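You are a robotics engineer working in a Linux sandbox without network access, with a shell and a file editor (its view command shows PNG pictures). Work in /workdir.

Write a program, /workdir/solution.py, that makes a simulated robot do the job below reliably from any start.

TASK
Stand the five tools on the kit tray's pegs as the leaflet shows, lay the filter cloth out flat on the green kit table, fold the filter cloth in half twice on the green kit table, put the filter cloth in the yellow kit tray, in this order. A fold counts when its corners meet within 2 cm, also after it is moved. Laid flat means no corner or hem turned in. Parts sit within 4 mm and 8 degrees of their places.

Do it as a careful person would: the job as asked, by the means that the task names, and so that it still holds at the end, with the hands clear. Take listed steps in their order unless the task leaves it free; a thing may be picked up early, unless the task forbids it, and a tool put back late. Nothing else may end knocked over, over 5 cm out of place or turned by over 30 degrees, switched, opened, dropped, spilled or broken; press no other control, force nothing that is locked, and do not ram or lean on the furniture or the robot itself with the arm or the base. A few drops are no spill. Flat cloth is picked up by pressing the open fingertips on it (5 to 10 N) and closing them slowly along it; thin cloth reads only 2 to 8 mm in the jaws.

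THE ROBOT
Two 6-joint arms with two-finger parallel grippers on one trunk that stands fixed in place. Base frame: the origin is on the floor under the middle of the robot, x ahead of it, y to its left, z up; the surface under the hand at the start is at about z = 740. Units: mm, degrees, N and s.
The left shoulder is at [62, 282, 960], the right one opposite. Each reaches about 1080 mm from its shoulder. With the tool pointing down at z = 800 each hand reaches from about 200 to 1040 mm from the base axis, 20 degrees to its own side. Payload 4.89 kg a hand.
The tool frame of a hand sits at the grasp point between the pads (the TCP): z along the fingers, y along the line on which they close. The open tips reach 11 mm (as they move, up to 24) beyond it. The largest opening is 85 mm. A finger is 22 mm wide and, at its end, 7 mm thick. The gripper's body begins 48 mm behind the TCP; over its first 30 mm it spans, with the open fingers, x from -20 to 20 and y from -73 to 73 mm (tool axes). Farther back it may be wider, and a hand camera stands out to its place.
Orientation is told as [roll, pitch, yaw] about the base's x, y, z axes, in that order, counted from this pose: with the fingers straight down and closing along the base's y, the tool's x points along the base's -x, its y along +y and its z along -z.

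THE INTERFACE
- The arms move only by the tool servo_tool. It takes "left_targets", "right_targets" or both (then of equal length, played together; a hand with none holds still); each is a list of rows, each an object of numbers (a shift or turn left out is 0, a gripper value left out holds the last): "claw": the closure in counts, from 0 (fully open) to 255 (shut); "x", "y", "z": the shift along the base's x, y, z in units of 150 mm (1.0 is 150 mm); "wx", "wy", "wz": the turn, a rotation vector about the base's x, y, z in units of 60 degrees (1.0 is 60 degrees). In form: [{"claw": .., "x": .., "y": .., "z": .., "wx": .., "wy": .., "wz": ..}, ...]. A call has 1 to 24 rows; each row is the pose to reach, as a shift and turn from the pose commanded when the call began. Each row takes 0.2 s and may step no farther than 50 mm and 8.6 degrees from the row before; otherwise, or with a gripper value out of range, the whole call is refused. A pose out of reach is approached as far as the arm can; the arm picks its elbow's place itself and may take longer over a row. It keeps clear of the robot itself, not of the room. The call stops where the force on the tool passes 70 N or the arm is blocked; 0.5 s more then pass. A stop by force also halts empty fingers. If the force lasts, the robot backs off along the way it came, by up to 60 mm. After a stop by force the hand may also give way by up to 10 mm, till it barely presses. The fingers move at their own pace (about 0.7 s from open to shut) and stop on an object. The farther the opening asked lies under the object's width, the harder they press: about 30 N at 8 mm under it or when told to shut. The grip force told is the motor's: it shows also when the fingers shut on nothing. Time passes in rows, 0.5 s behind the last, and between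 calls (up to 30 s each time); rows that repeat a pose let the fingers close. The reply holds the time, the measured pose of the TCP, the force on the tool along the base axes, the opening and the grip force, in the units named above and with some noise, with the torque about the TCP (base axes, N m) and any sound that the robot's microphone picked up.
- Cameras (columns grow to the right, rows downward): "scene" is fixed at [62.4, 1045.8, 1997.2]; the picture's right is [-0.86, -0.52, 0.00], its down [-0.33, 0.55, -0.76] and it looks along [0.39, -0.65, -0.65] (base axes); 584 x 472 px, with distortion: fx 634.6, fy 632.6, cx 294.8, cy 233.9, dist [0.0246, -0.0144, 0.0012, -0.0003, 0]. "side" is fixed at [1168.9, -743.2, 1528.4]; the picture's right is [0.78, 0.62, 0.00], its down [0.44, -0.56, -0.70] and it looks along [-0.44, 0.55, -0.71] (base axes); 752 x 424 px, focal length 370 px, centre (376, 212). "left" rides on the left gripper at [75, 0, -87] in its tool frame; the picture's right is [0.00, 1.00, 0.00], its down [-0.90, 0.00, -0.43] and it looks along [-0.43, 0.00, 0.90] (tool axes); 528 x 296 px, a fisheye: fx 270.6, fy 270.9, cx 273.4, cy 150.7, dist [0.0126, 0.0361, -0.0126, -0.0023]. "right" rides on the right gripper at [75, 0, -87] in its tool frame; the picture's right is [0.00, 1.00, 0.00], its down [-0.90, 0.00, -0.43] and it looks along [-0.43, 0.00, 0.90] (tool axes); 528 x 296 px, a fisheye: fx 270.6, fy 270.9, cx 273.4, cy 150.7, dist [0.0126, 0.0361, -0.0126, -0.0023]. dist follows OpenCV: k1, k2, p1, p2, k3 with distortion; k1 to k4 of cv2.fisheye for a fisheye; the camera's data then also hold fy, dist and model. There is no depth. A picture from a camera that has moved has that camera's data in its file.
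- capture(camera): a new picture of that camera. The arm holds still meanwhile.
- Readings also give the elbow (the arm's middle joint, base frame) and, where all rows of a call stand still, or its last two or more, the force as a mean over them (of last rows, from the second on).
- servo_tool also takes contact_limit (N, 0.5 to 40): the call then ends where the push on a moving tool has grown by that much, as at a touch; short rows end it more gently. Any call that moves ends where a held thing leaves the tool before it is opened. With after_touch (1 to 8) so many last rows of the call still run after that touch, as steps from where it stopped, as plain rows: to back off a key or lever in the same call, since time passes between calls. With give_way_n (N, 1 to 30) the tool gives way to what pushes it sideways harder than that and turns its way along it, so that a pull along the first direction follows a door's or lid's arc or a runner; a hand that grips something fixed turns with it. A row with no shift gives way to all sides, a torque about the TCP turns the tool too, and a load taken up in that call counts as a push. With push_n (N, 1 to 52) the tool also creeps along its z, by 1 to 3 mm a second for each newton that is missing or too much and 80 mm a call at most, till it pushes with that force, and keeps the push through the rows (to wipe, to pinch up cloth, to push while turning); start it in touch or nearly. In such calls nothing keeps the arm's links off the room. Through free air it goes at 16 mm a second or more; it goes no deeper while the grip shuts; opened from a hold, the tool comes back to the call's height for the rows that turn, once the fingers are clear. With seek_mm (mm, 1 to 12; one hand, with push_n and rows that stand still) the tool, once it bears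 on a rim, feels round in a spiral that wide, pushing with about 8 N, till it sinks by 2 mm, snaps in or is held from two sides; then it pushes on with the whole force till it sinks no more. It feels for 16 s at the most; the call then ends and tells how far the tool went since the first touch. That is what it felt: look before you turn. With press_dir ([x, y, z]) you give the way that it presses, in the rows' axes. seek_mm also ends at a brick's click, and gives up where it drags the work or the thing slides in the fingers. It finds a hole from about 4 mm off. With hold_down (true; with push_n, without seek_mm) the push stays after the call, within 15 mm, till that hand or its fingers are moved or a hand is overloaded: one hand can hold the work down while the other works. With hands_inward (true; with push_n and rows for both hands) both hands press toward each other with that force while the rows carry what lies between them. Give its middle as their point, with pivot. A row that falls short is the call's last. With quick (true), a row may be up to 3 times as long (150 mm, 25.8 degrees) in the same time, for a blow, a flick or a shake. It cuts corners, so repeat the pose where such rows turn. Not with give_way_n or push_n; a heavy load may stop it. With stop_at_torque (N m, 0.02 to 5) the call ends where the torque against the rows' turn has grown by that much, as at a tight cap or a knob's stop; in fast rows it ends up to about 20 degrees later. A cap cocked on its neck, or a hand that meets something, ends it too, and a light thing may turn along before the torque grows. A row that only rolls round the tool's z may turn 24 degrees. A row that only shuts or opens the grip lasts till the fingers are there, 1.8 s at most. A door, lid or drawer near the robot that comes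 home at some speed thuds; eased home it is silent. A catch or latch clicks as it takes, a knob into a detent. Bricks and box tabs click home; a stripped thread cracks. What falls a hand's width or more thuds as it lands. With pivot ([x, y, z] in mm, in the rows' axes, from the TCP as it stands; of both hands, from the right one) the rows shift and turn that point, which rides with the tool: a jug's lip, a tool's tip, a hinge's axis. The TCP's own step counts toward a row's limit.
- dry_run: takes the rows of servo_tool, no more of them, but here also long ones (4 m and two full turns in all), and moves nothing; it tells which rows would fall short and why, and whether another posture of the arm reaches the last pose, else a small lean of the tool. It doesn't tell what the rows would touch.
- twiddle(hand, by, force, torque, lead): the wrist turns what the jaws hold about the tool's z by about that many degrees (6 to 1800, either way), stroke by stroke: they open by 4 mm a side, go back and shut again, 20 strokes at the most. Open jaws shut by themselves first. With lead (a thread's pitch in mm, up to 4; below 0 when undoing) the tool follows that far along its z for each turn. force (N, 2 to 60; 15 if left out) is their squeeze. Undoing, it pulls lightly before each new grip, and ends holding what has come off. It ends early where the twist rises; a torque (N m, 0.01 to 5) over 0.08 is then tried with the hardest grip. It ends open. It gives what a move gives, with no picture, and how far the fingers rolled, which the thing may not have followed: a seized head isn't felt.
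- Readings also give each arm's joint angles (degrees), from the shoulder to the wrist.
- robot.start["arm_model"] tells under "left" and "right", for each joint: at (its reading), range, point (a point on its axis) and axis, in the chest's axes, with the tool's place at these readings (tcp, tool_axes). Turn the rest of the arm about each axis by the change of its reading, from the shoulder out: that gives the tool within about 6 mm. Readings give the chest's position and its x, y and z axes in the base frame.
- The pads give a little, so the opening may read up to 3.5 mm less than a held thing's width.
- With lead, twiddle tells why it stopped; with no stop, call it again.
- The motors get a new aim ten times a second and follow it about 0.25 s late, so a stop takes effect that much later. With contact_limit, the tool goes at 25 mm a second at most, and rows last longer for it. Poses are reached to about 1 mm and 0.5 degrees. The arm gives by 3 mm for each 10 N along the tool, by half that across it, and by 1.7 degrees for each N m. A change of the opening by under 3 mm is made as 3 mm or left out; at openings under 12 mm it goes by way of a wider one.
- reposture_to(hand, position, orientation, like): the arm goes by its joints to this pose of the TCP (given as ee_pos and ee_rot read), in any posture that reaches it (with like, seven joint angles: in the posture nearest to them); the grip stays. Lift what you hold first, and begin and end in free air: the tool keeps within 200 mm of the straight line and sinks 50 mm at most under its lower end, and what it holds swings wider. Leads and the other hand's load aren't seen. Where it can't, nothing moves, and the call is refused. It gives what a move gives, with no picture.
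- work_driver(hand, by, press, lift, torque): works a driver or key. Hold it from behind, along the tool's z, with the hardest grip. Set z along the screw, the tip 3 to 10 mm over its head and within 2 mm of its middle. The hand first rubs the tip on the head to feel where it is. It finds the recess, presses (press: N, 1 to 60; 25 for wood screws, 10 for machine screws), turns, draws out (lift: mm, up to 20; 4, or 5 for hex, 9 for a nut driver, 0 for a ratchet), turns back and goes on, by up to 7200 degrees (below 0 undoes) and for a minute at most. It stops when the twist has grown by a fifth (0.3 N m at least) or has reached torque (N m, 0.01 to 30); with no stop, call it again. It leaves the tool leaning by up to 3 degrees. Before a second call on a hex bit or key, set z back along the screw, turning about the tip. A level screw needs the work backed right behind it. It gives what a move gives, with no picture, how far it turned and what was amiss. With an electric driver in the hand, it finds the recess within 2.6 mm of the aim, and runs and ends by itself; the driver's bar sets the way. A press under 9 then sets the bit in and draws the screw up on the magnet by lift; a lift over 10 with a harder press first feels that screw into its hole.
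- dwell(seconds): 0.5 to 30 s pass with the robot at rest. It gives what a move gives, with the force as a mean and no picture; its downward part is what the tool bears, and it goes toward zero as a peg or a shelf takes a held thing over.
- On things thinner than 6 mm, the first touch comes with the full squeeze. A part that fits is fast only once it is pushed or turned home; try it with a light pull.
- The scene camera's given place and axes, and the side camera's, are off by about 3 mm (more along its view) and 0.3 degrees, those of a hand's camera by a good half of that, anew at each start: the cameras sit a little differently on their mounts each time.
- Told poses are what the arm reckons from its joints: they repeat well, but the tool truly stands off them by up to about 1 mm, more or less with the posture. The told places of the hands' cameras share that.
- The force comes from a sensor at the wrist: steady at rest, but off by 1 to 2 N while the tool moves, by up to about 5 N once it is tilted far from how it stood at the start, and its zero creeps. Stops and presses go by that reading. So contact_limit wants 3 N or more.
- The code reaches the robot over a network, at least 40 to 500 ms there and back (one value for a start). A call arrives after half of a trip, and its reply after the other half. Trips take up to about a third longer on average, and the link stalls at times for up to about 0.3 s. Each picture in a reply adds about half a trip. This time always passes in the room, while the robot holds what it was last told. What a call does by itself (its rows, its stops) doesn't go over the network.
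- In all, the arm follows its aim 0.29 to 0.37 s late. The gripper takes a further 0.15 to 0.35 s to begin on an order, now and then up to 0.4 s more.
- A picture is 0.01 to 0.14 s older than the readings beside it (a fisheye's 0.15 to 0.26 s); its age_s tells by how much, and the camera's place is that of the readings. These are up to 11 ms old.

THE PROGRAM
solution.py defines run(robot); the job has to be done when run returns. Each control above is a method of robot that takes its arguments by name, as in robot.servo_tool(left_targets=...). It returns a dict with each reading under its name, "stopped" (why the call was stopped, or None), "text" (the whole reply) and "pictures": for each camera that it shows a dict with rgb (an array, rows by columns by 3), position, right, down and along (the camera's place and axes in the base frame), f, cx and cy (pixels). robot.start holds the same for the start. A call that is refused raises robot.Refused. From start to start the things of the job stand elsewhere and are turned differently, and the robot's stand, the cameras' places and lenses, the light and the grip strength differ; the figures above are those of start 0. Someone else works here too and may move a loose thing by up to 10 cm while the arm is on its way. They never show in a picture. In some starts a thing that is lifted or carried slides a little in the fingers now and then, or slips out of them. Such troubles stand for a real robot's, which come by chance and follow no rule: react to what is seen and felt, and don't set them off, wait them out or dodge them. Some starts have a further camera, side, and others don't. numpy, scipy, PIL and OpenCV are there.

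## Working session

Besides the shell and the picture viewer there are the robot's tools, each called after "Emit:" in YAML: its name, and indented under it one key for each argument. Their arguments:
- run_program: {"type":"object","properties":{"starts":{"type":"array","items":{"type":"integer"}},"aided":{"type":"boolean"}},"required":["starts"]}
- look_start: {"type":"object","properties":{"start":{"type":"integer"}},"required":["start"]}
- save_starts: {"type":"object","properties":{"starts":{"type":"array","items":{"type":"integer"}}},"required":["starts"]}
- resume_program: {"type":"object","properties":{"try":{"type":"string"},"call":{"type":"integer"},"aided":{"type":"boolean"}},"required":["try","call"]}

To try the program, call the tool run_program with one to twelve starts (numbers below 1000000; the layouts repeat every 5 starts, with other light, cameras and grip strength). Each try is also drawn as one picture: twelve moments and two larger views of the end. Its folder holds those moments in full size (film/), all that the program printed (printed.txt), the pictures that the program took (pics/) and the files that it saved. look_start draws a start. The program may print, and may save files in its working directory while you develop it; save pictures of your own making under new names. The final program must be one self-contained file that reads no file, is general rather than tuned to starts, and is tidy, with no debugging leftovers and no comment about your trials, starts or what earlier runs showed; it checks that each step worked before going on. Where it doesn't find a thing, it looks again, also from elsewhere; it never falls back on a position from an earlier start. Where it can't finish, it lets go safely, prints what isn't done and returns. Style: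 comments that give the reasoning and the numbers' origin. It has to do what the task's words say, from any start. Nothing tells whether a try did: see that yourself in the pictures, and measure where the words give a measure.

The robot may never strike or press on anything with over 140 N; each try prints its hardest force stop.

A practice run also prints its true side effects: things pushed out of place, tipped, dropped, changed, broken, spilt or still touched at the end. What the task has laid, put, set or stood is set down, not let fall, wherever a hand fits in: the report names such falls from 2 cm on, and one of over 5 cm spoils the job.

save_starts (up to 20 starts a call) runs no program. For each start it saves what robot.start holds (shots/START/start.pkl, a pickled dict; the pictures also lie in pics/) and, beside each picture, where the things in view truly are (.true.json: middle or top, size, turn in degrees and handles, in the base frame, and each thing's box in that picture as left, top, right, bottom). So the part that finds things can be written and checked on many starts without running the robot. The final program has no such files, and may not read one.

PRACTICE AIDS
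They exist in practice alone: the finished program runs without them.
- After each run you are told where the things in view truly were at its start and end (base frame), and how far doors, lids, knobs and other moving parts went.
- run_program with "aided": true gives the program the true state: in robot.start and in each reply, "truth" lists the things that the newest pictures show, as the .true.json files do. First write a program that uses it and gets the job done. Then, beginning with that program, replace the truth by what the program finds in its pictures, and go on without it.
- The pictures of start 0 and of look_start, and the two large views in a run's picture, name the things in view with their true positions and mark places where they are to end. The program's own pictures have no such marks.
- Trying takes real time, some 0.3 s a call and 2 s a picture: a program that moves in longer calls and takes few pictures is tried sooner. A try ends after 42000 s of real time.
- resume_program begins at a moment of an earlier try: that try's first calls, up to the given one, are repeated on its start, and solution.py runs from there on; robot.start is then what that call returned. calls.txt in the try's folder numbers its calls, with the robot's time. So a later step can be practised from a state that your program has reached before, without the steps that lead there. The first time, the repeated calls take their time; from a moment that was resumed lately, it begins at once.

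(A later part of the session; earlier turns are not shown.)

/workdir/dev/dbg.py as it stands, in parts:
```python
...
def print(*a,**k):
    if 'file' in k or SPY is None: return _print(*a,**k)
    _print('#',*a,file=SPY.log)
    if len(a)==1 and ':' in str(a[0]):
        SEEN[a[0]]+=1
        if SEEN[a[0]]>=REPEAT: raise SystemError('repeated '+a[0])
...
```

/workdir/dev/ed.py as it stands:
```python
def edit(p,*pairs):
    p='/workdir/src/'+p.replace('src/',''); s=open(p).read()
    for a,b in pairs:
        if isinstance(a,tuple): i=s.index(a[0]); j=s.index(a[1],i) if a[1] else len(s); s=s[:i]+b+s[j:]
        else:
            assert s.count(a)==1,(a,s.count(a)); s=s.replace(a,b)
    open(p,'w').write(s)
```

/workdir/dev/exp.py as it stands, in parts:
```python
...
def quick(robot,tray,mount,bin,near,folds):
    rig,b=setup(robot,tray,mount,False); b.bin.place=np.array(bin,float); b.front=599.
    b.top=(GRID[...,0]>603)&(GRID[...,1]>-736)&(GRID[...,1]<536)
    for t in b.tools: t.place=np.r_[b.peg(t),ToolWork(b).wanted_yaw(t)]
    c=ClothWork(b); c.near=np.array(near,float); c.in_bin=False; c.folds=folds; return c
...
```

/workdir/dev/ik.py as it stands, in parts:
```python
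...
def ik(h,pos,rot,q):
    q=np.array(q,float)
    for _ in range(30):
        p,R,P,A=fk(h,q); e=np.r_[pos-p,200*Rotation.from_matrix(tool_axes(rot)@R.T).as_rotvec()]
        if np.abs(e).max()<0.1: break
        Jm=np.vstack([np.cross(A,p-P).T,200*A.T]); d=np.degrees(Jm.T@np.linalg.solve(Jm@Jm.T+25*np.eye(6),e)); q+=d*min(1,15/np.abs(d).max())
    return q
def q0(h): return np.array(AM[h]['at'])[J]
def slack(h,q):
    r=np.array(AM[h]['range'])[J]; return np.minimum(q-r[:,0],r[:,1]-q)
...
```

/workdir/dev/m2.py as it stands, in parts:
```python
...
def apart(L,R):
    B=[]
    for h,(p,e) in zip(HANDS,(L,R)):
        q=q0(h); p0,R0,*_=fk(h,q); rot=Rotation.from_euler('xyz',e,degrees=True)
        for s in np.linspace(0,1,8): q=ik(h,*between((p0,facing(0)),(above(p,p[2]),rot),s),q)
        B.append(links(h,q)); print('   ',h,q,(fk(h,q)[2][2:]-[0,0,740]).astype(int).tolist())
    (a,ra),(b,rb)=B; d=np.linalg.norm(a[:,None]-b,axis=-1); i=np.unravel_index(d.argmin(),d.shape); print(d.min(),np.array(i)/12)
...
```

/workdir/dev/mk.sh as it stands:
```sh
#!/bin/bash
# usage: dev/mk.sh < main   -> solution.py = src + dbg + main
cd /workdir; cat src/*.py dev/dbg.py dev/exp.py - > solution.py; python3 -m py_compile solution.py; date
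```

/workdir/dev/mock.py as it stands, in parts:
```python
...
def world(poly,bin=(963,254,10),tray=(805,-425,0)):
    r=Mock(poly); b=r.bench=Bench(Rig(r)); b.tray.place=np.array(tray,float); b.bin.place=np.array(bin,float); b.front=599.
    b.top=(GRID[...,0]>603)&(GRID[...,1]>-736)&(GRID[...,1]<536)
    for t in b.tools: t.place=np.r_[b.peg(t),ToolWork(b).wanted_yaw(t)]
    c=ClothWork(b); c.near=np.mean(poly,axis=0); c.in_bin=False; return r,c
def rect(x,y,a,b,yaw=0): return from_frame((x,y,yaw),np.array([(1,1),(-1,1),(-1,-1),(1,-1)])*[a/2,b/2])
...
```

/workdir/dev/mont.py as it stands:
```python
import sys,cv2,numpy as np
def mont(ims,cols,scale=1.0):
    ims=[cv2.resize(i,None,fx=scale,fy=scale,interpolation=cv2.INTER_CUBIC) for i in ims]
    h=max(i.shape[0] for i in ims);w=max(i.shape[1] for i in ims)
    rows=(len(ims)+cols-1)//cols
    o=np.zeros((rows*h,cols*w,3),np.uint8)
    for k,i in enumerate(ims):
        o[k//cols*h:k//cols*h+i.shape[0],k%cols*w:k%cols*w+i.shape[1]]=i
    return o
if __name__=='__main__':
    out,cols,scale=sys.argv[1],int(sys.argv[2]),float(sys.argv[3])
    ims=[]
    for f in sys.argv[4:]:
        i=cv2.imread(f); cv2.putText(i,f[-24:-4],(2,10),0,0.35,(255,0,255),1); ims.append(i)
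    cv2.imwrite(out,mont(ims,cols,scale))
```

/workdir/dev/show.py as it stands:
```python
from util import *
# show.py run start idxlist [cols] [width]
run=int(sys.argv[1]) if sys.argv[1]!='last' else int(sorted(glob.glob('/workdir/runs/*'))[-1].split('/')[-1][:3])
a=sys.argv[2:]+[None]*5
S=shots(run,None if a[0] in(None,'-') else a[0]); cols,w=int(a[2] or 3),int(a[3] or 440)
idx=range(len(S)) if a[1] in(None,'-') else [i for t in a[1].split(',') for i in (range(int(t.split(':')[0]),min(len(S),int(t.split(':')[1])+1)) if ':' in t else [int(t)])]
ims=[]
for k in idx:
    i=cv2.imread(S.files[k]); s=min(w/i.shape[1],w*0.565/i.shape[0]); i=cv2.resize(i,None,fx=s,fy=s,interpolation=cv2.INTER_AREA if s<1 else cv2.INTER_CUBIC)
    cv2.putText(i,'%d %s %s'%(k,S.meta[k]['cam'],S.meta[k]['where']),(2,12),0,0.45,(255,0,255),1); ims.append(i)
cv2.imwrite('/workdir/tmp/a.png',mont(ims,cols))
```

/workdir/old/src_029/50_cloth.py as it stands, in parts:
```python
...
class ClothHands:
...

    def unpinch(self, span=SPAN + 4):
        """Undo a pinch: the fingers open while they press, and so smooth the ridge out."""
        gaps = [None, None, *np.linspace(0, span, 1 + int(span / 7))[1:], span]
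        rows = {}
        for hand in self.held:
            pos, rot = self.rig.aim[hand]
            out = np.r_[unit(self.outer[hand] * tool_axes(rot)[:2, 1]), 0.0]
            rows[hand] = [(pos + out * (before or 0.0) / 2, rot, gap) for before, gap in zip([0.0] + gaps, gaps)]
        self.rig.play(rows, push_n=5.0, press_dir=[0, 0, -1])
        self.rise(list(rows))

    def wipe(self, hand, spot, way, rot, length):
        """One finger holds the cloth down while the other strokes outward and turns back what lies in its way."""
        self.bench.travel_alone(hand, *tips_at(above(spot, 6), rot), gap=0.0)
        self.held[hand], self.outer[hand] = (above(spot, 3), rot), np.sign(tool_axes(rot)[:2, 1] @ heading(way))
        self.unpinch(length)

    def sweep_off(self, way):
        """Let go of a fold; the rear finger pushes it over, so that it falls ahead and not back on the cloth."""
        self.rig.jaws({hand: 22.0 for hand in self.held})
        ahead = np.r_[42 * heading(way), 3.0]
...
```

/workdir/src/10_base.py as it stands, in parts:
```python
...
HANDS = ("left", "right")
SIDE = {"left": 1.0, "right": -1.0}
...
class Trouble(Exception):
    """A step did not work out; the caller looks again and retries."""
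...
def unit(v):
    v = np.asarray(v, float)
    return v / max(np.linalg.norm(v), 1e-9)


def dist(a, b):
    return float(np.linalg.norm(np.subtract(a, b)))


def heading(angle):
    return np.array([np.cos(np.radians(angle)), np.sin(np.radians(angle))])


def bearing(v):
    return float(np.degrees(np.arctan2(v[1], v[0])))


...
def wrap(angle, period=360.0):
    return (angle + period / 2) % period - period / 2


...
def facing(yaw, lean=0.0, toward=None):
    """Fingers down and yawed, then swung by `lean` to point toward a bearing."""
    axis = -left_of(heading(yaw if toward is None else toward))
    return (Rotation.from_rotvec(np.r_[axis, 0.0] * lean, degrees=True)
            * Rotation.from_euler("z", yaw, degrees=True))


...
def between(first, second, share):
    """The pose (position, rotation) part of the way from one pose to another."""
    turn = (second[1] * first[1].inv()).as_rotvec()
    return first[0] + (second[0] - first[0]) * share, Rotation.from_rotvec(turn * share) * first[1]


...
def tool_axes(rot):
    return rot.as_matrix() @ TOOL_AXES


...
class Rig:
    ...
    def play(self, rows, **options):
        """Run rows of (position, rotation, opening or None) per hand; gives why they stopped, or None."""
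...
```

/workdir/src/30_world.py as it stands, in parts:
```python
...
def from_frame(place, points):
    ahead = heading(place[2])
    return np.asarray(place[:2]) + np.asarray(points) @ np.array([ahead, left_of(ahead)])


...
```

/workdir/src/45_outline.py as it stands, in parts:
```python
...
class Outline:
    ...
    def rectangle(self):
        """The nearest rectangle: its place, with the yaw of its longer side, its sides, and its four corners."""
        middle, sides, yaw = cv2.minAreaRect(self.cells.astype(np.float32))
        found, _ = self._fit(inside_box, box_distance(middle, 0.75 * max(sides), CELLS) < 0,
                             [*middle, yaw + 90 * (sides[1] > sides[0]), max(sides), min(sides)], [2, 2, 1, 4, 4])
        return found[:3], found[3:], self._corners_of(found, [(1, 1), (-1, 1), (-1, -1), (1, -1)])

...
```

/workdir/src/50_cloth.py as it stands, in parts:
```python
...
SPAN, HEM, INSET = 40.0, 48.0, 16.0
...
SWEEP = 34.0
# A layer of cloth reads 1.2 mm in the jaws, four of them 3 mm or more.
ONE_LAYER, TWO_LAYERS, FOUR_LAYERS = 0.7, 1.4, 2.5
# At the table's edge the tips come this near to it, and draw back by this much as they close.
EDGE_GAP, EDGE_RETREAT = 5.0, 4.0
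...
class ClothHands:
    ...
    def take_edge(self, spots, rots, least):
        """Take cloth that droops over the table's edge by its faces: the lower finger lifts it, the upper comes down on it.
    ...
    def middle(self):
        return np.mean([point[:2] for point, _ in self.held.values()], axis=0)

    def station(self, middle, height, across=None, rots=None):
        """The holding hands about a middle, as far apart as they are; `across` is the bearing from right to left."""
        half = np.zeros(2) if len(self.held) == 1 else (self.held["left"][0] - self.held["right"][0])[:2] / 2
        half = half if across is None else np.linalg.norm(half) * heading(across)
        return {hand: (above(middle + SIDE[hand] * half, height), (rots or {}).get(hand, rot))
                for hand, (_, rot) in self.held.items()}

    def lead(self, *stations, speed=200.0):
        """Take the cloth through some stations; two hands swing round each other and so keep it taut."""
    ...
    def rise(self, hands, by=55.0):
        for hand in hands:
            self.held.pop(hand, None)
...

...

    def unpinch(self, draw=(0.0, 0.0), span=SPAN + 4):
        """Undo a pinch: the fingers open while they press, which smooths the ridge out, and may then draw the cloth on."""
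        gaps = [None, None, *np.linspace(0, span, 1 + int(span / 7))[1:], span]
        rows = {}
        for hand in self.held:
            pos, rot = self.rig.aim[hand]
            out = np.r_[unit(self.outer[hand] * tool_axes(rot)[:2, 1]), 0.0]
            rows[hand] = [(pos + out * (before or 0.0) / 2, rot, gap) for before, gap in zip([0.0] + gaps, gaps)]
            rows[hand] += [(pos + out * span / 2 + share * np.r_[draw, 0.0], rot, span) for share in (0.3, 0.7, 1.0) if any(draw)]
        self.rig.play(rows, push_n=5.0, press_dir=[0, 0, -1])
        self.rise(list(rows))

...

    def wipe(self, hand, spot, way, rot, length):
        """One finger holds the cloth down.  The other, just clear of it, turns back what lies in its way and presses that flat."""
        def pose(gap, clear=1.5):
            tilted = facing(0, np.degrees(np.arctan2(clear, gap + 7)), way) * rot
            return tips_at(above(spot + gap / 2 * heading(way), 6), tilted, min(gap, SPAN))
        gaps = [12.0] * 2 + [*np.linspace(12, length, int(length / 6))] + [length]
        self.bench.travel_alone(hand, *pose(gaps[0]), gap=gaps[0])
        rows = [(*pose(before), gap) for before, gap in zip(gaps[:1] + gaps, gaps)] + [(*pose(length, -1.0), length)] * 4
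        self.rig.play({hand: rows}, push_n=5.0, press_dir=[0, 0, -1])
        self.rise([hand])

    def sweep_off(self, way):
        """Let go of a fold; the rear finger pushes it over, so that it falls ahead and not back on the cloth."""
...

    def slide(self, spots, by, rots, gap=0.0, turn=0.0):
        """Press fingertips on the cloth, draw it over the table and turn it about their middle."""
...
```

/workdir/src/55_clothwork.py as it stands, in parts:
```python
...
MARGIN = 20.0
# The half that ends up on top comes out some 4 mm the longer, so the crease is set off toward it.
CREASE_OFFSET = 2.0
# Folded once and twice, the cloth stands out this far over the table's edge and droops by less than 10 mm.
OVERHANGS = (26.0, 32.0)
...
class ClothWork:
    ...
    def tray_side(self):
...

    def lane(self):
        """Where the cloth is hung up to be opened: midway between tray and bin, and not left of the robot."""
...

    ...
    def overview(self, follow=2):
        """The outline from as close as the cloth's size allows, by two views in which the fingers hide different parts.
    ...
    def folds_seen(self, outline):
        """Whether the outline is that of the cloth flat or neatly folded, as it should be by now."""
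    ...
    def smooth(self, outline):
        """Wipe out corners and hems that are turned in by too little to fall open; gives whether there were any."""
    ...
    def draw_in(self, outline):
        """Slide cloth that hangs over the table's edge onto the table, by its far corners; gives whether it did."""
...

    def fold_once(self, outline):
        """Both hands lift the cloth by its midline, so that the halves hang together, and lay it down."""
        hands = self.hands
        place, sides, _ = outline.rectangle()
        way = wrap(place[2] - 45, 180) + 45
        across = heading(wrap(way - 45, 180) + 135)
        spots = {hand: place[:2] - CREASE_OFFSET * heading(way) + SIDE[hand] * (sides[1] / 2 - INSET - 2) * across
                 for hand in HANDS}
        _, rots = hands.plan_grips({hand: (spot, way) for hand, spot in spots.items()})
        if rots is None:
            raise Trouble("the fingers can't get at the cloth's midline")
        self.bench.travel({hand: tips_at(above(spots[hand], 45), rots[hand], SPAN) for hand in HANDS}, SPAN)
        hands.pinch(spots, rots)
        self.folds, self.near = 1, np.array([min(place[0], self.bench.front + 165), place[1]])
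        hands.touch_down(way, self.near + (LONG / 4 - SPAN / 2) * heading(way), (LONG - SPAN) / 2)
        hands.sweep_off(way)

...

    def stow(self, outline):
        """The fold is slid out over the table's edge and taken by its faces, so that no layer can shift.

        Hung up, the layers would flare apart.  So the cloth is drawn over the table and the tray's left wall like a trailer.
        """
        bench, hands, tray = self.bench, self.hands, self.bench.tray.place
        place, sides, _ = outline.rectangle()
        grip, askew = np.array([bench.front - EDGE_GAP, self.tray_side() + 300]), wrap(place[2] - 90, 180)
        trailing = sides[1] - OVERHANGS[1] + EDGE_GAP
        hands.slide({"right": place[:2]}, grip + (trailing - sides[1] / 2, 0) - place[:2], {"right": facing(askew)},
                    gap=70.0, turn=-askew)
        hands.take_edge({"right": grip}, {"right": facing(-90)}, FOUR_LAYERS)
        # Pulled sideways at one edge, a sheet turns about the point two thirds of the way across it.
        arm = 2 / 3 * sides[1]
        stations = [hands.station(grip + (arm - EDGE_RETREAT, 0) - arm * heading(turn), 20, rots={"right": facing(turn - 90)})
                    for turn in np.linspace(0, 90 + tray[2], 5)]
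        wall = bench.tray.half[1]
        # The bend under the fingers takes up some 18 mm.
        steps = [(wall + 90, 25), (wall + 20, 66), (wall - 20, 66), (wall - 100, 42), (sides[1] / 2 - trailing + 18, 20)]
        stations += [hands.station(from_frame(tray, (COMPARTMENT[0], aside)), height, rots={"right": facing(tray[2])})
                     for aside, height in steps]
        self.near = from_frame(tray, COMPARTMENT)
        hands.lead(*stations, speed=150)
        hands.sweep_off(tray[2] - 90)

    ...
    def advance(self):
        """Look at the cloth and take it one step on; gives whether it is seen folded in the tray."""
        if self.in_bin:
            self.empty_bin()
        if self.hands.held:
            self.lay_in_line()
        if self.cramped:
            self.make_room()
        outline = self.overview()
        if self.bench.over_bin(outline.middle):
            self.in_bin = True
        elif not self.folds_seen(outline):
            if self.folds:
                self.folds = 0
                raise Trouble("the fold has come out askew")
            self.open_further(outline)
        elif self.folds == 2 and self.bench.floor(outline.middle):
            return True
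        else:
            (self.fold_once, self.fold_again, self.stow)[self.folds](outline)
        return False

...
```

```bash
cd /workdir/dev; python3 - <<'E'
from ed import edit
edit('50_cloth.py',
(('    def unpinch(self','    def wipe(self'),'''    def unpinch(self, span=SPAN + 4):
        """Undo a pinch: the fingers open while they press, which smooths the ridge out.  The inner ones stand still."""
        gaps = [None, None, *np.linspace(0, span, 1 + int(span / 7))[1:], span]
        rows = {}
        for hand in self.held:
            pos, rot = self.rig.aim[hand]
            out = np.r_[unit(self.outer[hand] * tool_axes(rot)[:2, 1]), 0.0]
            rows[hand] = [(pos + out * (before or 0.0) / 2, rot, gap) for before, gap in zip([0.0] + gaps, gaps)]
        self.rig.play(rows, push_n=5.0, press_dir=[0, 0, -1])
        self.rise(list(rows))

    def settle(self, way):
        """End a laying toward a bearing.

        The pinched hem hangs straight down.  A short way back sweeps it outward, and the fingers spread that slack too.
        """
        self.lead(self.station(self.middle() - SWEEP * heading(way), 5), speed=80)
        self.unpinch(SPAN + SWEEP + 6)

'''))
edit('55_clothwork.py',
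(('    def fold_once(self','    def stow(self'),'''    def take_side(self, outline, way):
        """Slide the side that faces a bearing out over the table's edge, and take it there by its faces.

        Gives the cloth's place and its depth.
        """
        hands, front = self.hands, self.bench.front
        place, sides, _ = outline.rectangle()
        depth, width = sides if abs(wrap(way - place[2], 180)) < 45 else sides[::-1]
        self.near = np.array([front - OVERHANGS[0] + depth / 2, self.lane()[1]])
        # The hands press on a diagonal, since one straight behind the other would touch its wrist.
        diagonal = np.array([min(width / 2 - 18, depth / 2 - 55), 25 - width / 2])
        for _ in range(3):
            hands.slide({hand: from_frame([*place[:2], way], SIDE[hand] * diagonal) for hand in HANDS}, self.near - place[:2],
                        {hand: facing(way - 135 - 45 * SIDE[hand]) for hand in HANDS}, gap=30.0, turn=180 - way)
            place, sides, _ = self.overview(follow=0).rectangle()
            shown, place[2] = sides[int(abs(wrap(place[2], 180)) > 45)], wrap(place[2], 90)
            place[:2], way = from_frame(place, ((shown - depth) / 2, 0)), place[2] + 180
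            print("slid", place - np.r_[self.near, 0], sides)  # DBG
            if abs(place[0] - self.near[0]) + abs(place[2]) * np.radians(width / 2) < 5:
                break
        else:
            raise Trouble("the cloth does not slide to the table's edge")
        spots = {hand: (front - EDGE_GAP, from_frame(place, (-depth / 2, SIDE[hand] * (width / 2 - INSET - 2)))[1]) for hand in HANDS}
        hands.take_edge({hand: np.array(spot) for hand, spot in spots.items()}, APART, LAYERS[self.folds])
        return place, depth

    def over(self, spot, height, lean=0.0):
        """A station of the hands that hold a side by its faces."""
        return self.hands.station(np.asarray(spot), height, rots={hand: facing(0, lean) * rot for hand, rot in APART.items()})

    def turn_over(self, outline):
        """What is turned under can't be wiped out, so the near side is lifted and laid out beyond the far one."""
        hands, front = self.hands, self.bench.front
        place, depth = self.take_side(outline, 180 + wrap(outline.rectangle()[0][2], 90))
        self.near, self.wiped, self.drawn_in = np.array([front + MARGIN + depth / 2, place[1]]), [], 0
        steps = ((-5, 25, 50), (30, 0.6 * depth, 20), (-35, depth + 10, 0), (-40, 80, 0),
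                 (MARGIN + depth - 19, 24, 0), (MARGIN + depth - 16, 12, 0))
        hands.lead(*(self.over((front + ahead, place[1]), height, lean) for ahead, height, lean in steps))
        hands.sweep_off(0)

    def fold(self, outline):
        """One end is laid over on the other.  No corner hangs free meanwhile, and no pinch crumples the layers apart."""
        hands = self.hands
        place, depth = self.take_side(outline, wrap(outline.rectangle()[0][2] - 135, 180) + 135)
        half = dist(hands.middle(), place[:2])
        self.folds, self.near = self.folds + 1, from_frame(place, (depth / 4, 0))
        # The crease forms under the top of the arc.  The bend under the fingers takes up some 16 mm.
        arc = [self.over(from_frame(place, (ahead, 0)), height, lean) for ahead, height, lean in (
            (4 - half, 25, 50), (-0.55 * half, 0.7 * half, 20), (0, half, 0),
            (0.55 * half, 0.6 * half, 0), (half - 19, 24, 0), (half - 16, 12, 0))]
        hands.lead(*arc[:3], speed=120)
        hands.lead(*arc[3:], speed=120)
        hands.sweep_off(place[2])

'''),
('''            (self.fold_once, self.fold_again, self.stow)[self.folds](outline)''','''            (self.fold if self.folds < 2 else self.stow)(outline)'''),
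('''FOUR_LAYERS)''','''LAYERS[2])'''),
(('# The half that ends up on top','# Folded once and twice'),'''# At the table's edge the cameras stand out to the sides, and the wrists lean apart.
APART = {hand: facing(-90 * SIDE[hand], 8) for hand in HANDS}
'''))
edit('50_cloth.py',('''ONE_LAYER, TWO_LAYERS, FOUR_LAYERS = 0.7, 1.4, 2.5''','''ONE_LAYER = 0.7
LAYERS = (ONE_LAYER, 2.15, 2.5)'''))
E
cat >> exp.py <<'E'
def base22(robot,near=(829,-3),folds=0):
    c=quick(robot,(805,-424,0),[-0.929,0.431,-0.069,0.14,-0.073,-0.04],(959,382,0),near,folds)
    c.cramped=False; c.bin_home=np.array([990.4,159.7,26.6]); return c
def look(c):
    o=c.overview(); return o,c.folds_seen(o)
E
cd ..; dev/mk.sh <<'E'
LIMIT=2400; REPEAT=3
def run(robot):
    c=base22(robot)
    o,ok=look(c)
    c.turn_over(o)
    for i in range(4):
        o,ok=look(c)
        if ok or not (c.draw_in(o) or c.smooth(o)): break
    if not ok: return
    for i in range(2):
        c.fold(o); o,ok=look(c)
    c.stow(o); look(c)
E
cat dev/m4.py | head -70
```

```text
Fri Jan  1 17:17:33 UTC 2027
from mock import *
bin=(960,375,0)
for name,poly,folds in (('dogearfar',[(797+176,-27+146-30),(797+176-30,-27+146),*rect(797,-27,352,293)[1:]],0),('farside',rect(833,-26,284,306),0),('over',rect(740,-27,352,293,5),0),('overL',rect(730,-27,293,352,-5),0),('half',rect(740,-60,160,300,10),0),('tri',[(620,-200),(640,130),(800,-50)],0),('triover',[(540,0),(880,130),(880,-170)],0),
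    ('flat',rect(797,-27,352,293),0),('flat2',rect(768,-27,293,352),0),('once',rect(764,-27,172,292),1),('once2',rect(760,-27,292,172),1)):
    r,c=world(poly,bin); c.folds=folds; c.cramped=False; print('==',name)
    if folds==1:
        def f(*a,rise=c.hands.rise): r.poly=rect(719,-108,292,172); rise(*a)
        c.hands.rise=f
    for i in range(1+(name=='dogearfar')): c.advance()
    print('t',int(r.t))
# which sides of an open cloth can be held
for poly in (rect(797,-27,352,293),rect(768,-27,293,352),rect(810,-27,352,293,6)):
    r,c=world(poly,bin); o=c.overview()
    for first,last,fl in o.sides():
        out=bearing(last.point-first.point)-90
        for way in (0,180):
            if abs(wrap(way-out))<105:
                corners=dict(zip(HANDS if way else HANDS[::-1],((first,-1),(last,1))))
                print(int(wrap(out)),way,int(dist(first.point,last.point)),'%.0f'%c.plan_corners(corners,wrap(way-out))[0])
```

```bash
cd /workdir/dev; cat mock.py; cat > m5.py <<'E'
from mock import *
bin=(960,380,0)
for name,poly,folds,after,op in (('over long',rect(829,-3,293,352,-8),0,(293,352),'turn_over'),('over short',rect(800,-30,352,293,5),0,(352,293),'turn_over'),
   ('fold y',rect(790,-20,293,352,-8),0,(352,293),'fold'),('fold y2',rect(830,10,293,352,12),0,(352,293),'fold'),('fold x',rect(800,-20,352,293,-8),0,(352,293),'fold'),('fold 45',rect(840,-20,352,293,48),0,(352,293),'fold'),
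   ('fold2',rect(838,-14,176,293,2),1,(293,176),'fold')):
    r,c=world(poly,bin); c.folds=folds; c.cramped=False; print('==',name)
    def f(*a,rise=c.hands.rise): r.poly=rect(599-26+after[0]/2,c.lane()[1],*after); rise(*a)
    c.hands.rise=f
    try: getattr(c,op)(c.overview())
    except Trouble as e: print('TROUBLE',e)
    print('t',int(r.t))
E
python3 m5.py 2>&1 | tail -60
```

```text
# kinematic mock: cloth is a flat polygon drawn on a green table; catches typos and reach problems
from util import *
import util
from ik import ik,q0,slack,links
G=Rig.__init__.__globals__
class Mock:
    class Refused(Exception): pass
    def __init__(s,poly):
        s.poly=np.array(poly,float); s.p={h:(PARKED[h][0].copy(),facing(0)) for h in HANDS}; s.g={h:85. for h in HANDS}; s.start=s.state(); s.t=0; s.bench=None; s.v=False; s.q={h:ik(h,*s.p[h],q0(h)) for h in HANDS}
    def state(s):
        d={'stopped':None}
        for h in HANDS: d.update({h+'_ee_pos':s.p[h][0],h+'_ee_rot':s.p[h][1].as_euler('xyz',degrees=True),h+'_finger_gap':max(s.g[h],3.5),h+'_contact_force':[0,0,0],h+'_grasp_force':20*(s.g[h]<4)})
        return d
    def servo_tool(s,**k):
        import sys
        f=sys._getframe(1); n=[]
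        while f:
            if f.f_code.co_name not in('play','follow','move','shift'): n.append(f.f_code.co_name)
            f=f.f_back
        P={}
        for h in HANDS:
            o,r=s.p[h]; P[h]=[]
            for row in k.get(h+'_targets',[]):
                q=(o+150*np.array([row[a] for a in 'xyz']),Rotation.from_rotvec([60*row['w'+a] for a in 'xyz'],degrees=True)*r)
                assert dist(q[0],s.p[h][0])<50.01 and np.degrees((q[1]*s.p[h][1].inv()).magnitude())<8.61,n
                s.p[h]=q; s.g[h]=85.2*(1-row['claw']/255) if 'claw' in row else s.g[h]; P[h].append((*q,s.g[h]))
            if P[h]:
                m=min(reach_margin(h,*q[:2]) for q in P[h]); c=min(clearance(s.bench.obstacles(),*hand_spheres(*q)) for q in P[h])
                if m<0 or c<3 or s.v: print('  ',n[:2],h,'margin %.0f clear %.0f'%(m,c),s.p[h][0]-[0,0,740],s.p[h][1].as_euler('xyz',degrees=True))
        N=max(map(len,P.values())); s.t+=0.2*N+1
        dm=999; sl={h:np.full(6,999.) for h in HANDS}; low=999
        for i in range(N):
            B=[]
            for h in HANDS:
                pose=P[h][i] if P[h] else (*s.p[h],s.g[h]); s.q[h]=ik(h,*pose[:2],s.q[h]); sl[h]=np.minimum(sl[h],slack(h,s.q[h]))
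                (a,ra),(b,rb)=hand_spheres(*pose),links(h,s.q[h]); k=ra<44; B.append((np.vstack([a[k],b]),np.r_[ra[k],rb])); low=min(low,clearance(s.bench.obstacles()+[((999,0,0),np.array([400.,1000]),0)],b,rb))
            (a,ra),(b,rb)=B; dm=min(dm,(np.linalg.norm(a[:,None]-b,axis=-1)-ra[:,None]-rb).min())
        if s.v or dm<25 or low<20 or min(map(min,sl.values()))<4: print('       arms apart %d links clear %d'%(dm,low),*['%s j%d %d'%(h,sl[h].argmin()+1,sl[h].min()) for h in HANDS],n[:2],*[s.q[h].astype(int) for h in HANDS])
        return s.state()
    def capture(s,camera):
        pos,rot=s.p[camera]; A=tool_axes(rot); ax=CAMERA_AXES@A.T
        d=dict(rgb=np.zeros((296,528,3),np.uint8),position=pos+A@CAMERA_IN_TOOL,right=ax[0],down=ax[1],along=ax[2],f=270.,cx=273,cy=150,dist=[0,0,0,0],model='fisheye')
        p=Picture(d,0); xy=p.on_level(np.stack(np.meshgrid(np.arange(528),np.arange(296)),-1),0); im=d['rgb']; im[:]=(130,120,110); im[xy[...,0]>603]=TABLE_RGB
        m=cv2.fillPoly(np.zeros((2000,2000),np.uint8),[np.round(s.poly+[0,1000]).astype(np.int32)],1); ij=np.clip(np.round(xy+[0,1000]),0,1999).astype(int)
        for b,c in((s.bench.tray,(240,200,40)),(s.bench.bin,(20,90,200))):
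            for h in (0,b.height/2,b.height): im[box_distance(b.place,b.half,p.on_level(np.stack(np.meshgrid(np.arange(528),np.arange(296)),-1),h))<0]=c
        im[m[ij[...,1],ij[...,0]]>0]=(210,195,170)
        return {'pictures':{camera:d}}
def world(poly,bin=(963,254,10),tray=(805,-425,0)):
    r=Mock(poly); b=r.bench=Bench(Rig(r)); b.tray.place=np.array(tray,float); b.bin.place=np.array(bin,float); b.front=599.
    b.top=(GRID[...,0]>603)&(GRID[...,1]>-736)&(GRID[...,1]<536)
    for t in b.tools: t.place=np.r_[b.peg(t),ToolWork(b).wanted_yaw(t)]
    c=ClothWork(b); c.near=np.mean(poly,axis=0); c.in_bin=False; return r,c
def rect(x,y,a,b,yaw=0): return from_frame((x,y,yaw),np.array([(1,1),(-1,1),(-1,-1),(1,-1)])*[a/2,b/2])
if __name__=='__main__':
  for bin in ((963,254,10),(932,172,1)):
    for name,poly,folds in (('dogear',[(788+175,-150+146-30),(788+175-30,-150+146),*rect(788,-150,349,291)[1:]],0),('over',rect(750,-130,349,291,8),0),('half',rect(740,100,160,340,10),0),('tri',[(620,0),(640,380),(800,150)],0),
        ('flat',rect(788,-150,349,291),0),('flat2',rect(759,-105,291,349),0),('once',rect(764,-150,172,292),1),('once2',rect(760,-110,292,172),1),('twice',rect(692,-120,143,172),2)):
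        r,c=world(poly,bin); c.folds=folds; print('==',name)
        if folds==1:
            def f(*a,rise=c.hands.rise): r.poly=rect(719,-108,292,172); rise(*a)
            c.hands.rise=f
        for i in range(1+(name=='dogear')): c.advance()
        print('t',int(r.t))
    r,c=world(rect(930,250,120,200),bin); c.in_bin=True; print('== heap'); c.take_heap(); c.lay_in_line(); c.bench.gauge_box(c.bench.bin); print(c.bench.bin.place)
== over long
slid [-1.7 -0.5  0. ] [352. 264.]
   ['lead', 'turn_over'] right margin 66 clear -3 [ 896.7 -188.4   37. ] [ 0. -8. 90.]
   ['jaws', 'sweep_off'] right margin 66 clear -3 [ 896.7 -188.4   37. ] [ 0. -8. 90.]
   ['sweep_off', 'turn_over'] right margin 20 clear -3 [ 938.7 -188.4   85. ] [ 0. -8. 90.]
t 45
== over short
slid [-0.1  0.5  0. ] [320. 294.]
t 46
== fold y
slid [-0.8  0.5  0. ] [320. 294.]
t 47
== fold y2
slid [-0.5  0.5  0. ] [320. 294.]
t 47
== fold x
slid [-0.2  0.5  0. ] [320. 294.]
t 44
== fold 45
slid [-0.4  0.5  0. ] [320. 294.]
t 48
== fold2
slid [1.2 0.5 0. ] [262. 174.]
t 47
```

```bash
cd /workdir/dev; python3 - <<'E'
from ed import edit
edit('55_clothwork.py',
('''        self.near = np.array([front - OVERHANGS[0] + depth / 2, self.lane()[1]])
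''','''        # The right hand's camera has to pass the tools on their pegs.
        self.near = np.array([front - OVERHANGS[0] + depth / 2, self.tray_side() + 145 + width / 2])
'''))
E
sed -i 's/c.lane()\[1\],\*after/-153+after[1]\/2,*after/' m5.py; python3 m5.py 2>&1 | tail -60; cd ..; dev/mk.sh <<'E'
LIMIT=2400; REPEAT=3
def run(robot):
    c=base22(robot)
    o,ok=look(c)
    c.turn_over(o)
    for i in range(4):
        o,ok=look(c)
        if ok or not (c.draw_in(o) or c.smooth(o)): break
    if not ok: return
    for i in range(2):
        c.fold(o); o,ok=look(c)
    c.stow(o); look(c)
E
```

```text
== over long
slid [-1.7  0.9  0. ] [350. 264.]
t 43
== over short
slid [-0.1  0.5  0. ] [320. 294.]
t 45
== fold y
slid [-0.8  0.1  0. ] [320. 294.]
t 47
== fold y2
slid [-0.5  0.2  0. ] [320. 294.]
t 47
== fold x
slid [-0.2  0.1  0. ] [322. 294.]
t 43
== fold 45
slid [-0.4  0.7  0. ] [320. 294.]
t 48
== fold2
slid [3.2 1.6 0. ] [262. 174.]
t 47
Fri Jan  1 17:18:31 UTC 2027
```

Emit:
resume_program:
  try: "053_start22"
  call: 310
  aided: true

```text
start 22: the program crashed; ended at 762 s after 31 calls; force stops 0; side effects: wk bin was pushed out of place; picture: runs/054_start22/film.png
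truly, at the start (base frame, mm): crevice tool middle [762.0, 348.0, 807.0], turned -93.0 degrees; blower cone middle [653.0, 300.0, 792.0], turned -72.0 degrees; dusting brush middle [761.0, 243.0, 778.0], turned -100.0 degrees; stepped adaptor middle [681.0, 186.0, 781.0], turned -104.0 degrees; upholstery tool middle [722.0, 104.0, 777.0], turned -66.0 degrees; filter cloth middle [941.0, 236.0, 777.0], its own corners [[895.0, 232.0, 764.0], [898.0, 140.0, 768.0], [1014.0, 299.0, 787.0], [921.0, 351.0, 744.0]], 18% lying open; green kit table top [965.0, -100.0, 740.0], turned -90.0 degrees; yellow kit tray top [762.0, -425.0, 744.0], turned -90.0 degrees; kit tray middle [805.0, -425.0, 755.0], turned -90.0 degrees
truly, at the end (base frame, mm): crevice tool middle [918.0, -324.0, 811.0], turned -90.0 degrees; blower cone middle [917.0, -368.0, 796.0], turned -48.0 degrees; dusting brush middle [917.0, -423.0, 782.0], turned -53.0 degrees; stepped adaptor middle [917.0, -477.0, 785.0], turned -89.0 degrees; upholstery tool middle [917.0, -522.0, 781.0], turned -88.0 degrees; filter cloth middle [727.0, 27.0, 742.0], its own corners [[578.0, 200.0, 724.0], [835.0, 176.0, 748.0], [877.0, -148.0, 741.0], [599.0, -150.0, 748.0]], 96% lying open; green kit table top [965.0, -100.0, 740.0], turned -90.0 degrees; yellow kit tray top [762.0, -424.0, 744.0], turned -90.0 degrees; kit tray middle [804.0, -424.0, 755.0], turned -90.0 degrees
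Traceback (most recent call last):
  File "solution.py", line 2239, in run
    c.turn_over(o)
    ~~~~~~~~~~~^^^
  File "solution.py", line 2006, in turn_over
    place, depth = self.take_side(outline, 180 + wrap(outline.rectangle()[0][2], 90))
                   ~~~~~~~~~~~~~~^^^^^^^^^^^^^^^^^^^^^^^^^^^^^^^^^^^^^^^^^^^^^^^^^^^^
  File "solution.py", line 1996, in take_side
    hands.take_edge({hand: np.array(spot) for hand, spot in spots.items()}, APART, LAYERS[self.folds])
    ~~~~~~~~~~~~~~~^^^^^^^^^^^^^^^^^^^^^^^^^^^^^^^^^^^^^^^^^^^^^^^^^^^^^^^^^^^^^^^^^^^^^^^^^^^^^^^^^^^
  File "solution.py", line 1505, in take_edge
    raise Trouble(stopped or "the fingers have missed the cloth at the table's edge")
<run_path>.Trouble: the fingers have missed the cloth at the table's edge
```

```bash
cd /workdir; cut -c1-220 runs/054_start22/log.txt; cd dev; python3 show.py 54 22 - 2 528
```

```text
1 t697/2 overview<look L [580.4,460.3,249.8] [0,0,0] F[0,0,0] g0.0/26 R [743.6,-95.9,280.4] [0,14,-30] F[-1,1,2] g0.0/27
2 PIC 0 right overview<look [[712,198,1],[960,130,9],[947,-199,1],[666,-152,8]] 0.96 12.0
3 t701/5 overview<look R [743.7,93.0,280.7] [2,0,30] F[0,0,1] g0.0/27
4 PIC 1 right overview<look [[712,198,1],[960,130,9],[947,-199,1],[666,-152,8]] 0.96 12.0
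# folds 0 excess [ 1.7 -0.7] fill 0.995 flaws [66, 84, 93, 1688] [828.3  -2.   81.8]
5 t706/12 slide<take_side L [760.2,161.8,33.3] [0,0,-8] F[0,0,1] g30.0/0 R [896.7,-164.5,33.1] [0,0,82] F[0,0,1] g30.0/0
6 t710/21 slide<take_side L [631.1,176.5,24.6] [0,0,0] F[1,0,4] g30.0/1 R [812.8,-126.4,25.4] [0,0,90] F[1,-1,4] g30.0/0
7 t711/23 rise<slide L [630.5,176.5,77.0] [0,0,0] F[0,0,-1] g30.0/0 R [812.4,-126.6,77.7] [0,0,90] F[1,0,0] g30.0/0
8 t714/26 overview<take_side L [747.3,-69.4,280.4] [-1,2,-30] F[0,0,0] g0.0/30 R [599.8,-519.3,250.3] [0,0,0] F[0,0,1] g0.0/30
9 PIC 2 left overview<take_side [[583,203,-6],[843,173,9],[876,-153,1],[601,-149,8]] 0.96 11.0
10 t717/29 overview<take_side L [747.6,120.9,280.6] [0,14,30] F[-1,0,-1] g0.0/30
11 PIC 3 left overview<take_side [[583,203,-6],[843,173,9],[876,-153,1],[601,-149,8]] 0.96 11.0
# slid [6.7 2.1 0. ] [352. 266.]
12 t721/35 slide<take_side L [638.1,178.9,34.0] [0,0,0] F[0,0,0] g30.0/0 R [819.8,-123.7,34.1] [0,0,90] F[0,0,1] g30.0/0
13 t722/38 slide<take_side L [631.2,176.9,25.0] [0,0,0] F[0,1,2] g30.0/0 R [813.8,-126.7,25.2] [0,0,90] F[1,0,4] g30.0/1
14 t724/41 rise<slide L [631.0,176.8,78.8] [0,0,0] F[0,0,-1] g30.0/0 R [813.4,-126.8,78.5] [0,0,90] F[0,0,0] g30.0/0
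15 t728/44 overview<take_side L [747.2,-69.9,279.4] [-1,2,-30] F[0,0,0] g0.0/29 R [600.2,-519.0,248.7] [0,0,0] F[0,-1,0] g0.0/30
16 PIC 4 left overview<take_side [[583,202,-7],[843,173,9],[876,-153,1],[601,-149,8]] 0.96 11.0
17 t730/47 overview<take_side L [747.0,119.8,279.2] [0,14,30] F[0,0,-1] g0.0/30
18 PIC 5 left overview<take_side [[583,202,-7],[843,173,9],[876,-153,1],[601,-149,8]] 0.96 11.0
# slid [6.7 2.1 0. ] [352. 270.]
19 t735/52 slide<take_side L [637.7,178.8,32.5] [0,0,0] F[0,0,0] g30.0/0 R [819.7,-124.7,33.1] [0,0,90] F[0,-1,0] g30.0/0
20 t737/56 slide<take_side L [631.2,177.0,24.9] [0,0,0] F[1,1,4] g30.0/0 R [813.0,-126.3,25.8] [0,0,90] F[0,-1,1] g30.0/0
21 t738/58 rise<slide L [630.3,177.0,78.3] [0,0,0] F[0,0,-1] g30.0/0 R [812.4,-126.2,80.0] [0,0,90] F[1,0,1] g30.0/0
22 t741/61 overview<take_side L [746.7,-70.8,278.2] [-1,2,-30] F[-1,0,0] g0.0/30 R [599.7,-520.4,249.4] [0,0,0] F[1,0,0] g0.0/30
23 PIC 6 left overview<take_side [[581,199,-12],[838,174,9],[876,-151,1],[601,-149,8]] 0.94 12.0
24 t744/63 overview<take_side L [746.8,119.6,277.8] [0,14,30] F[0,0,0] g0.0/30
25 PIC 7 left overview<take_side [[581,199,-12],[838,174,9],[876,-151,1],[601,-149,8]] 0.94 12.0
# slid [4.7 2.1 0. ] [348. 264.]
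26 t749/68 take_edge<take_side L [521.4,186.4,130.4] [0,-8,-90] F[0,0,0] g66.3/0 R [522.0,-132.2,129.7] [0,-8,90] F[0,0,1] g66.3/0
27 t751/69 take_edge<take_side L [548.6,188.8,11.2] [60,-4,-97] F[0,-2,0] g66.0/0 R [548.5,-134.5,10.7] [-60,-4,97] F[1,-4,-8] g66.3/0
28 t754/71 take_edge<take_side L [598.3,188.9,11.7] [60,-4,-97] F[-1,-2,0] g66.3/0 R [598.5,-134.3,9.7] [-60,-4,97] F[1,-4,-8] g66.3/0
29 t758/81 take_edge<take_side L [572.8,189.5,15.5] [60,-4,-97] F[0,-2,1] g2.0/8 R [571.7,-135.4,13.5] [-60,-4,97] F[1,-4,-8] g0.0/28
30 t760/85 jaws<take_edge L [572.7,189.2,14.5] [60,-4,-97] F[0,-1,0] g39.9/0 R [571.7,-135.4,13.5] [-60,-4,97] F[1,-4,-8] g39.9/0
31 t762/88 take_edge<take_side L [521.9,186.3,130.8] [0,-8,-90] F[0,0,-1] g39.9/0 R [521.6,-132.3,129.0] [0,-8,90] F[0,0,1] g39.9/0
```

View /workdir/tmp/a.png

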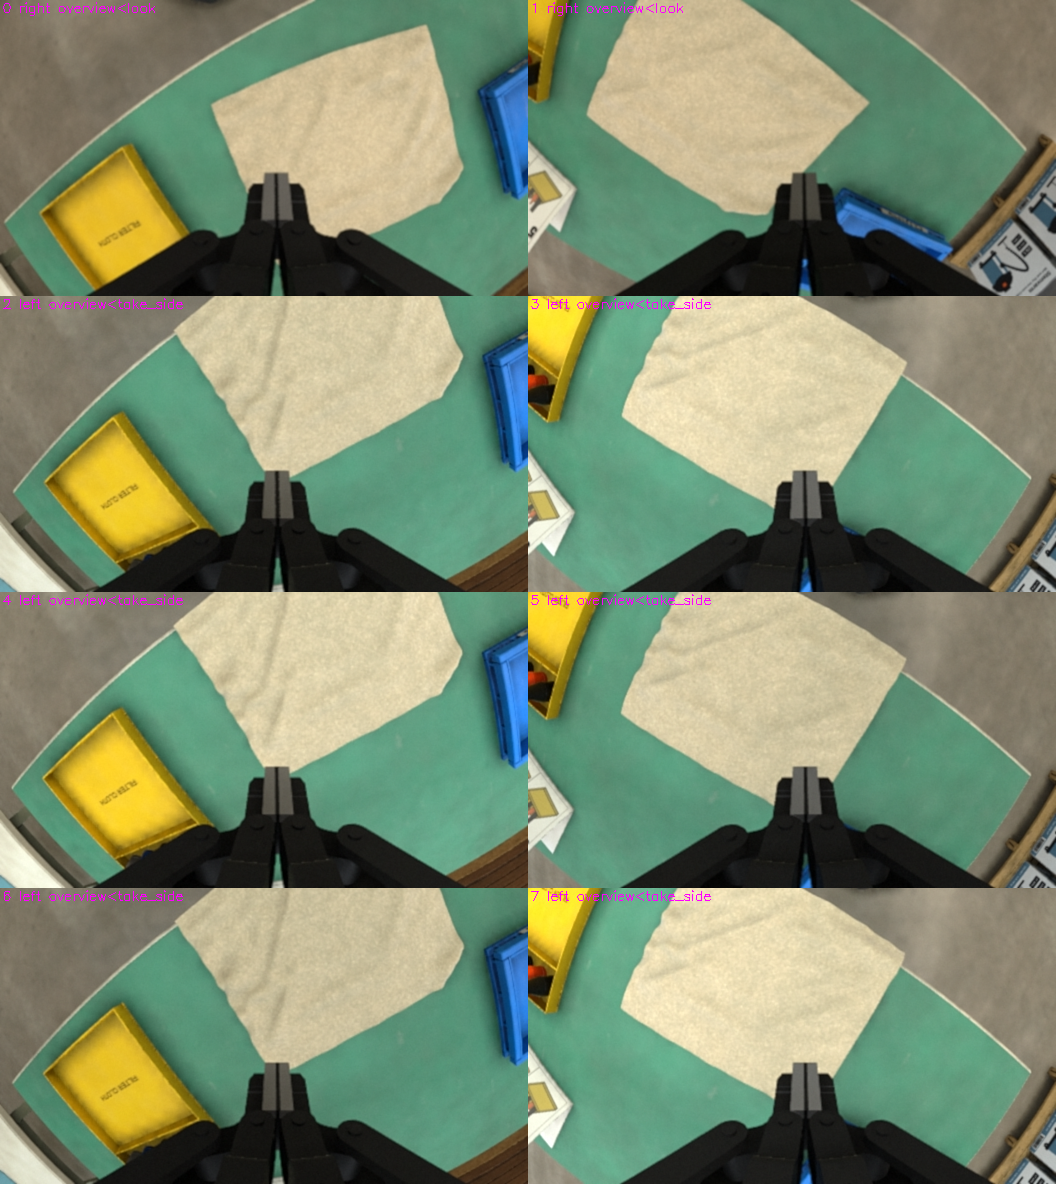

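```bash
cd /workdir; ls runs/054_start22/film; grep -h -E "take_edge" runs/053_start13/log.txt | cut -c1-200 | tail -4; cd dev; python3 - <<'E'
from util import *
from ik import ik,q0,slack,links
for y,rot in ((-134,[-60,-4,97]),(-181,[-60,-4,97]),(-108,[60,0,-90])):
    q=q0('right'); R=Rotation.from_euler('xyz',rot,degrees=True)
    for s in np.linspace(0,1,10):
        q=ik('right',*between((np.array([522,y,870.]),facing(rot[2])),(np.array([598,y,750.]),R),s),q)
    print(y,q,slack('right',q))
E
grep -h "F\[[-0-9]*,[-0-9]*,-[5-9]\]" ../runs/053_start22/log.txt | cut -c1-200 | head
```

```text
00_0s.png
01_28s.png
02_67s.png
03_93s.png
04_138s.png
05_174s.png
06_243s.png
07_304s.png
08_427s.png
09_540s.png
10_710s.png
11_762s.png
248 t653/1383 take_edge<stow R [523.2,2.0,130.9] [0,0,-90] F[0,0,0] g66.0/0
249 t656/1385 take_edge<stow R [550.0,2.2,12.0] [60,0,-90] F[0,0,0] g66.0/0
250 t658/1388 take_edge<stow R [599.9,1.6,12.4] [60,0,-90] F[0,0,0] g66.0/0
251 t662/1410 take_edge<stow R [573.5,3.1,14.7] [60,0,-90] F[1,0,2] g6.0/20
-134 [ 18.5  59.5 123.8 243.1  97.9 -80.8] [151.5  52.5  40.2  29.9  72.1  94.2]
-181 [ 11.6  60.  127.7 247.7  92.  -84.2] [158.4  52.   36.3  25.3  78.   90.8]
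-108 [ 26.3  59.  118.9 235.1 112.6 103.9] [143.7  53.   45.1  37.9  57.4  71.1]
106 t217/259 draw_free<lift_out L [948.7,225.2,286.3] [0,-12,-12] F[-1,-2,-5] g8.2/37 stopped in row 9 (left hand): TOUCH
313 t716/1777 lead<touch_down L [1017.9,107.7,353.4] [38,-12,-93] F[-1,-2,-1] g2.3/37 R [1018.8,-157.7,353.7] [35,9,-87] F[2,-3,-5] g2.3/37
```

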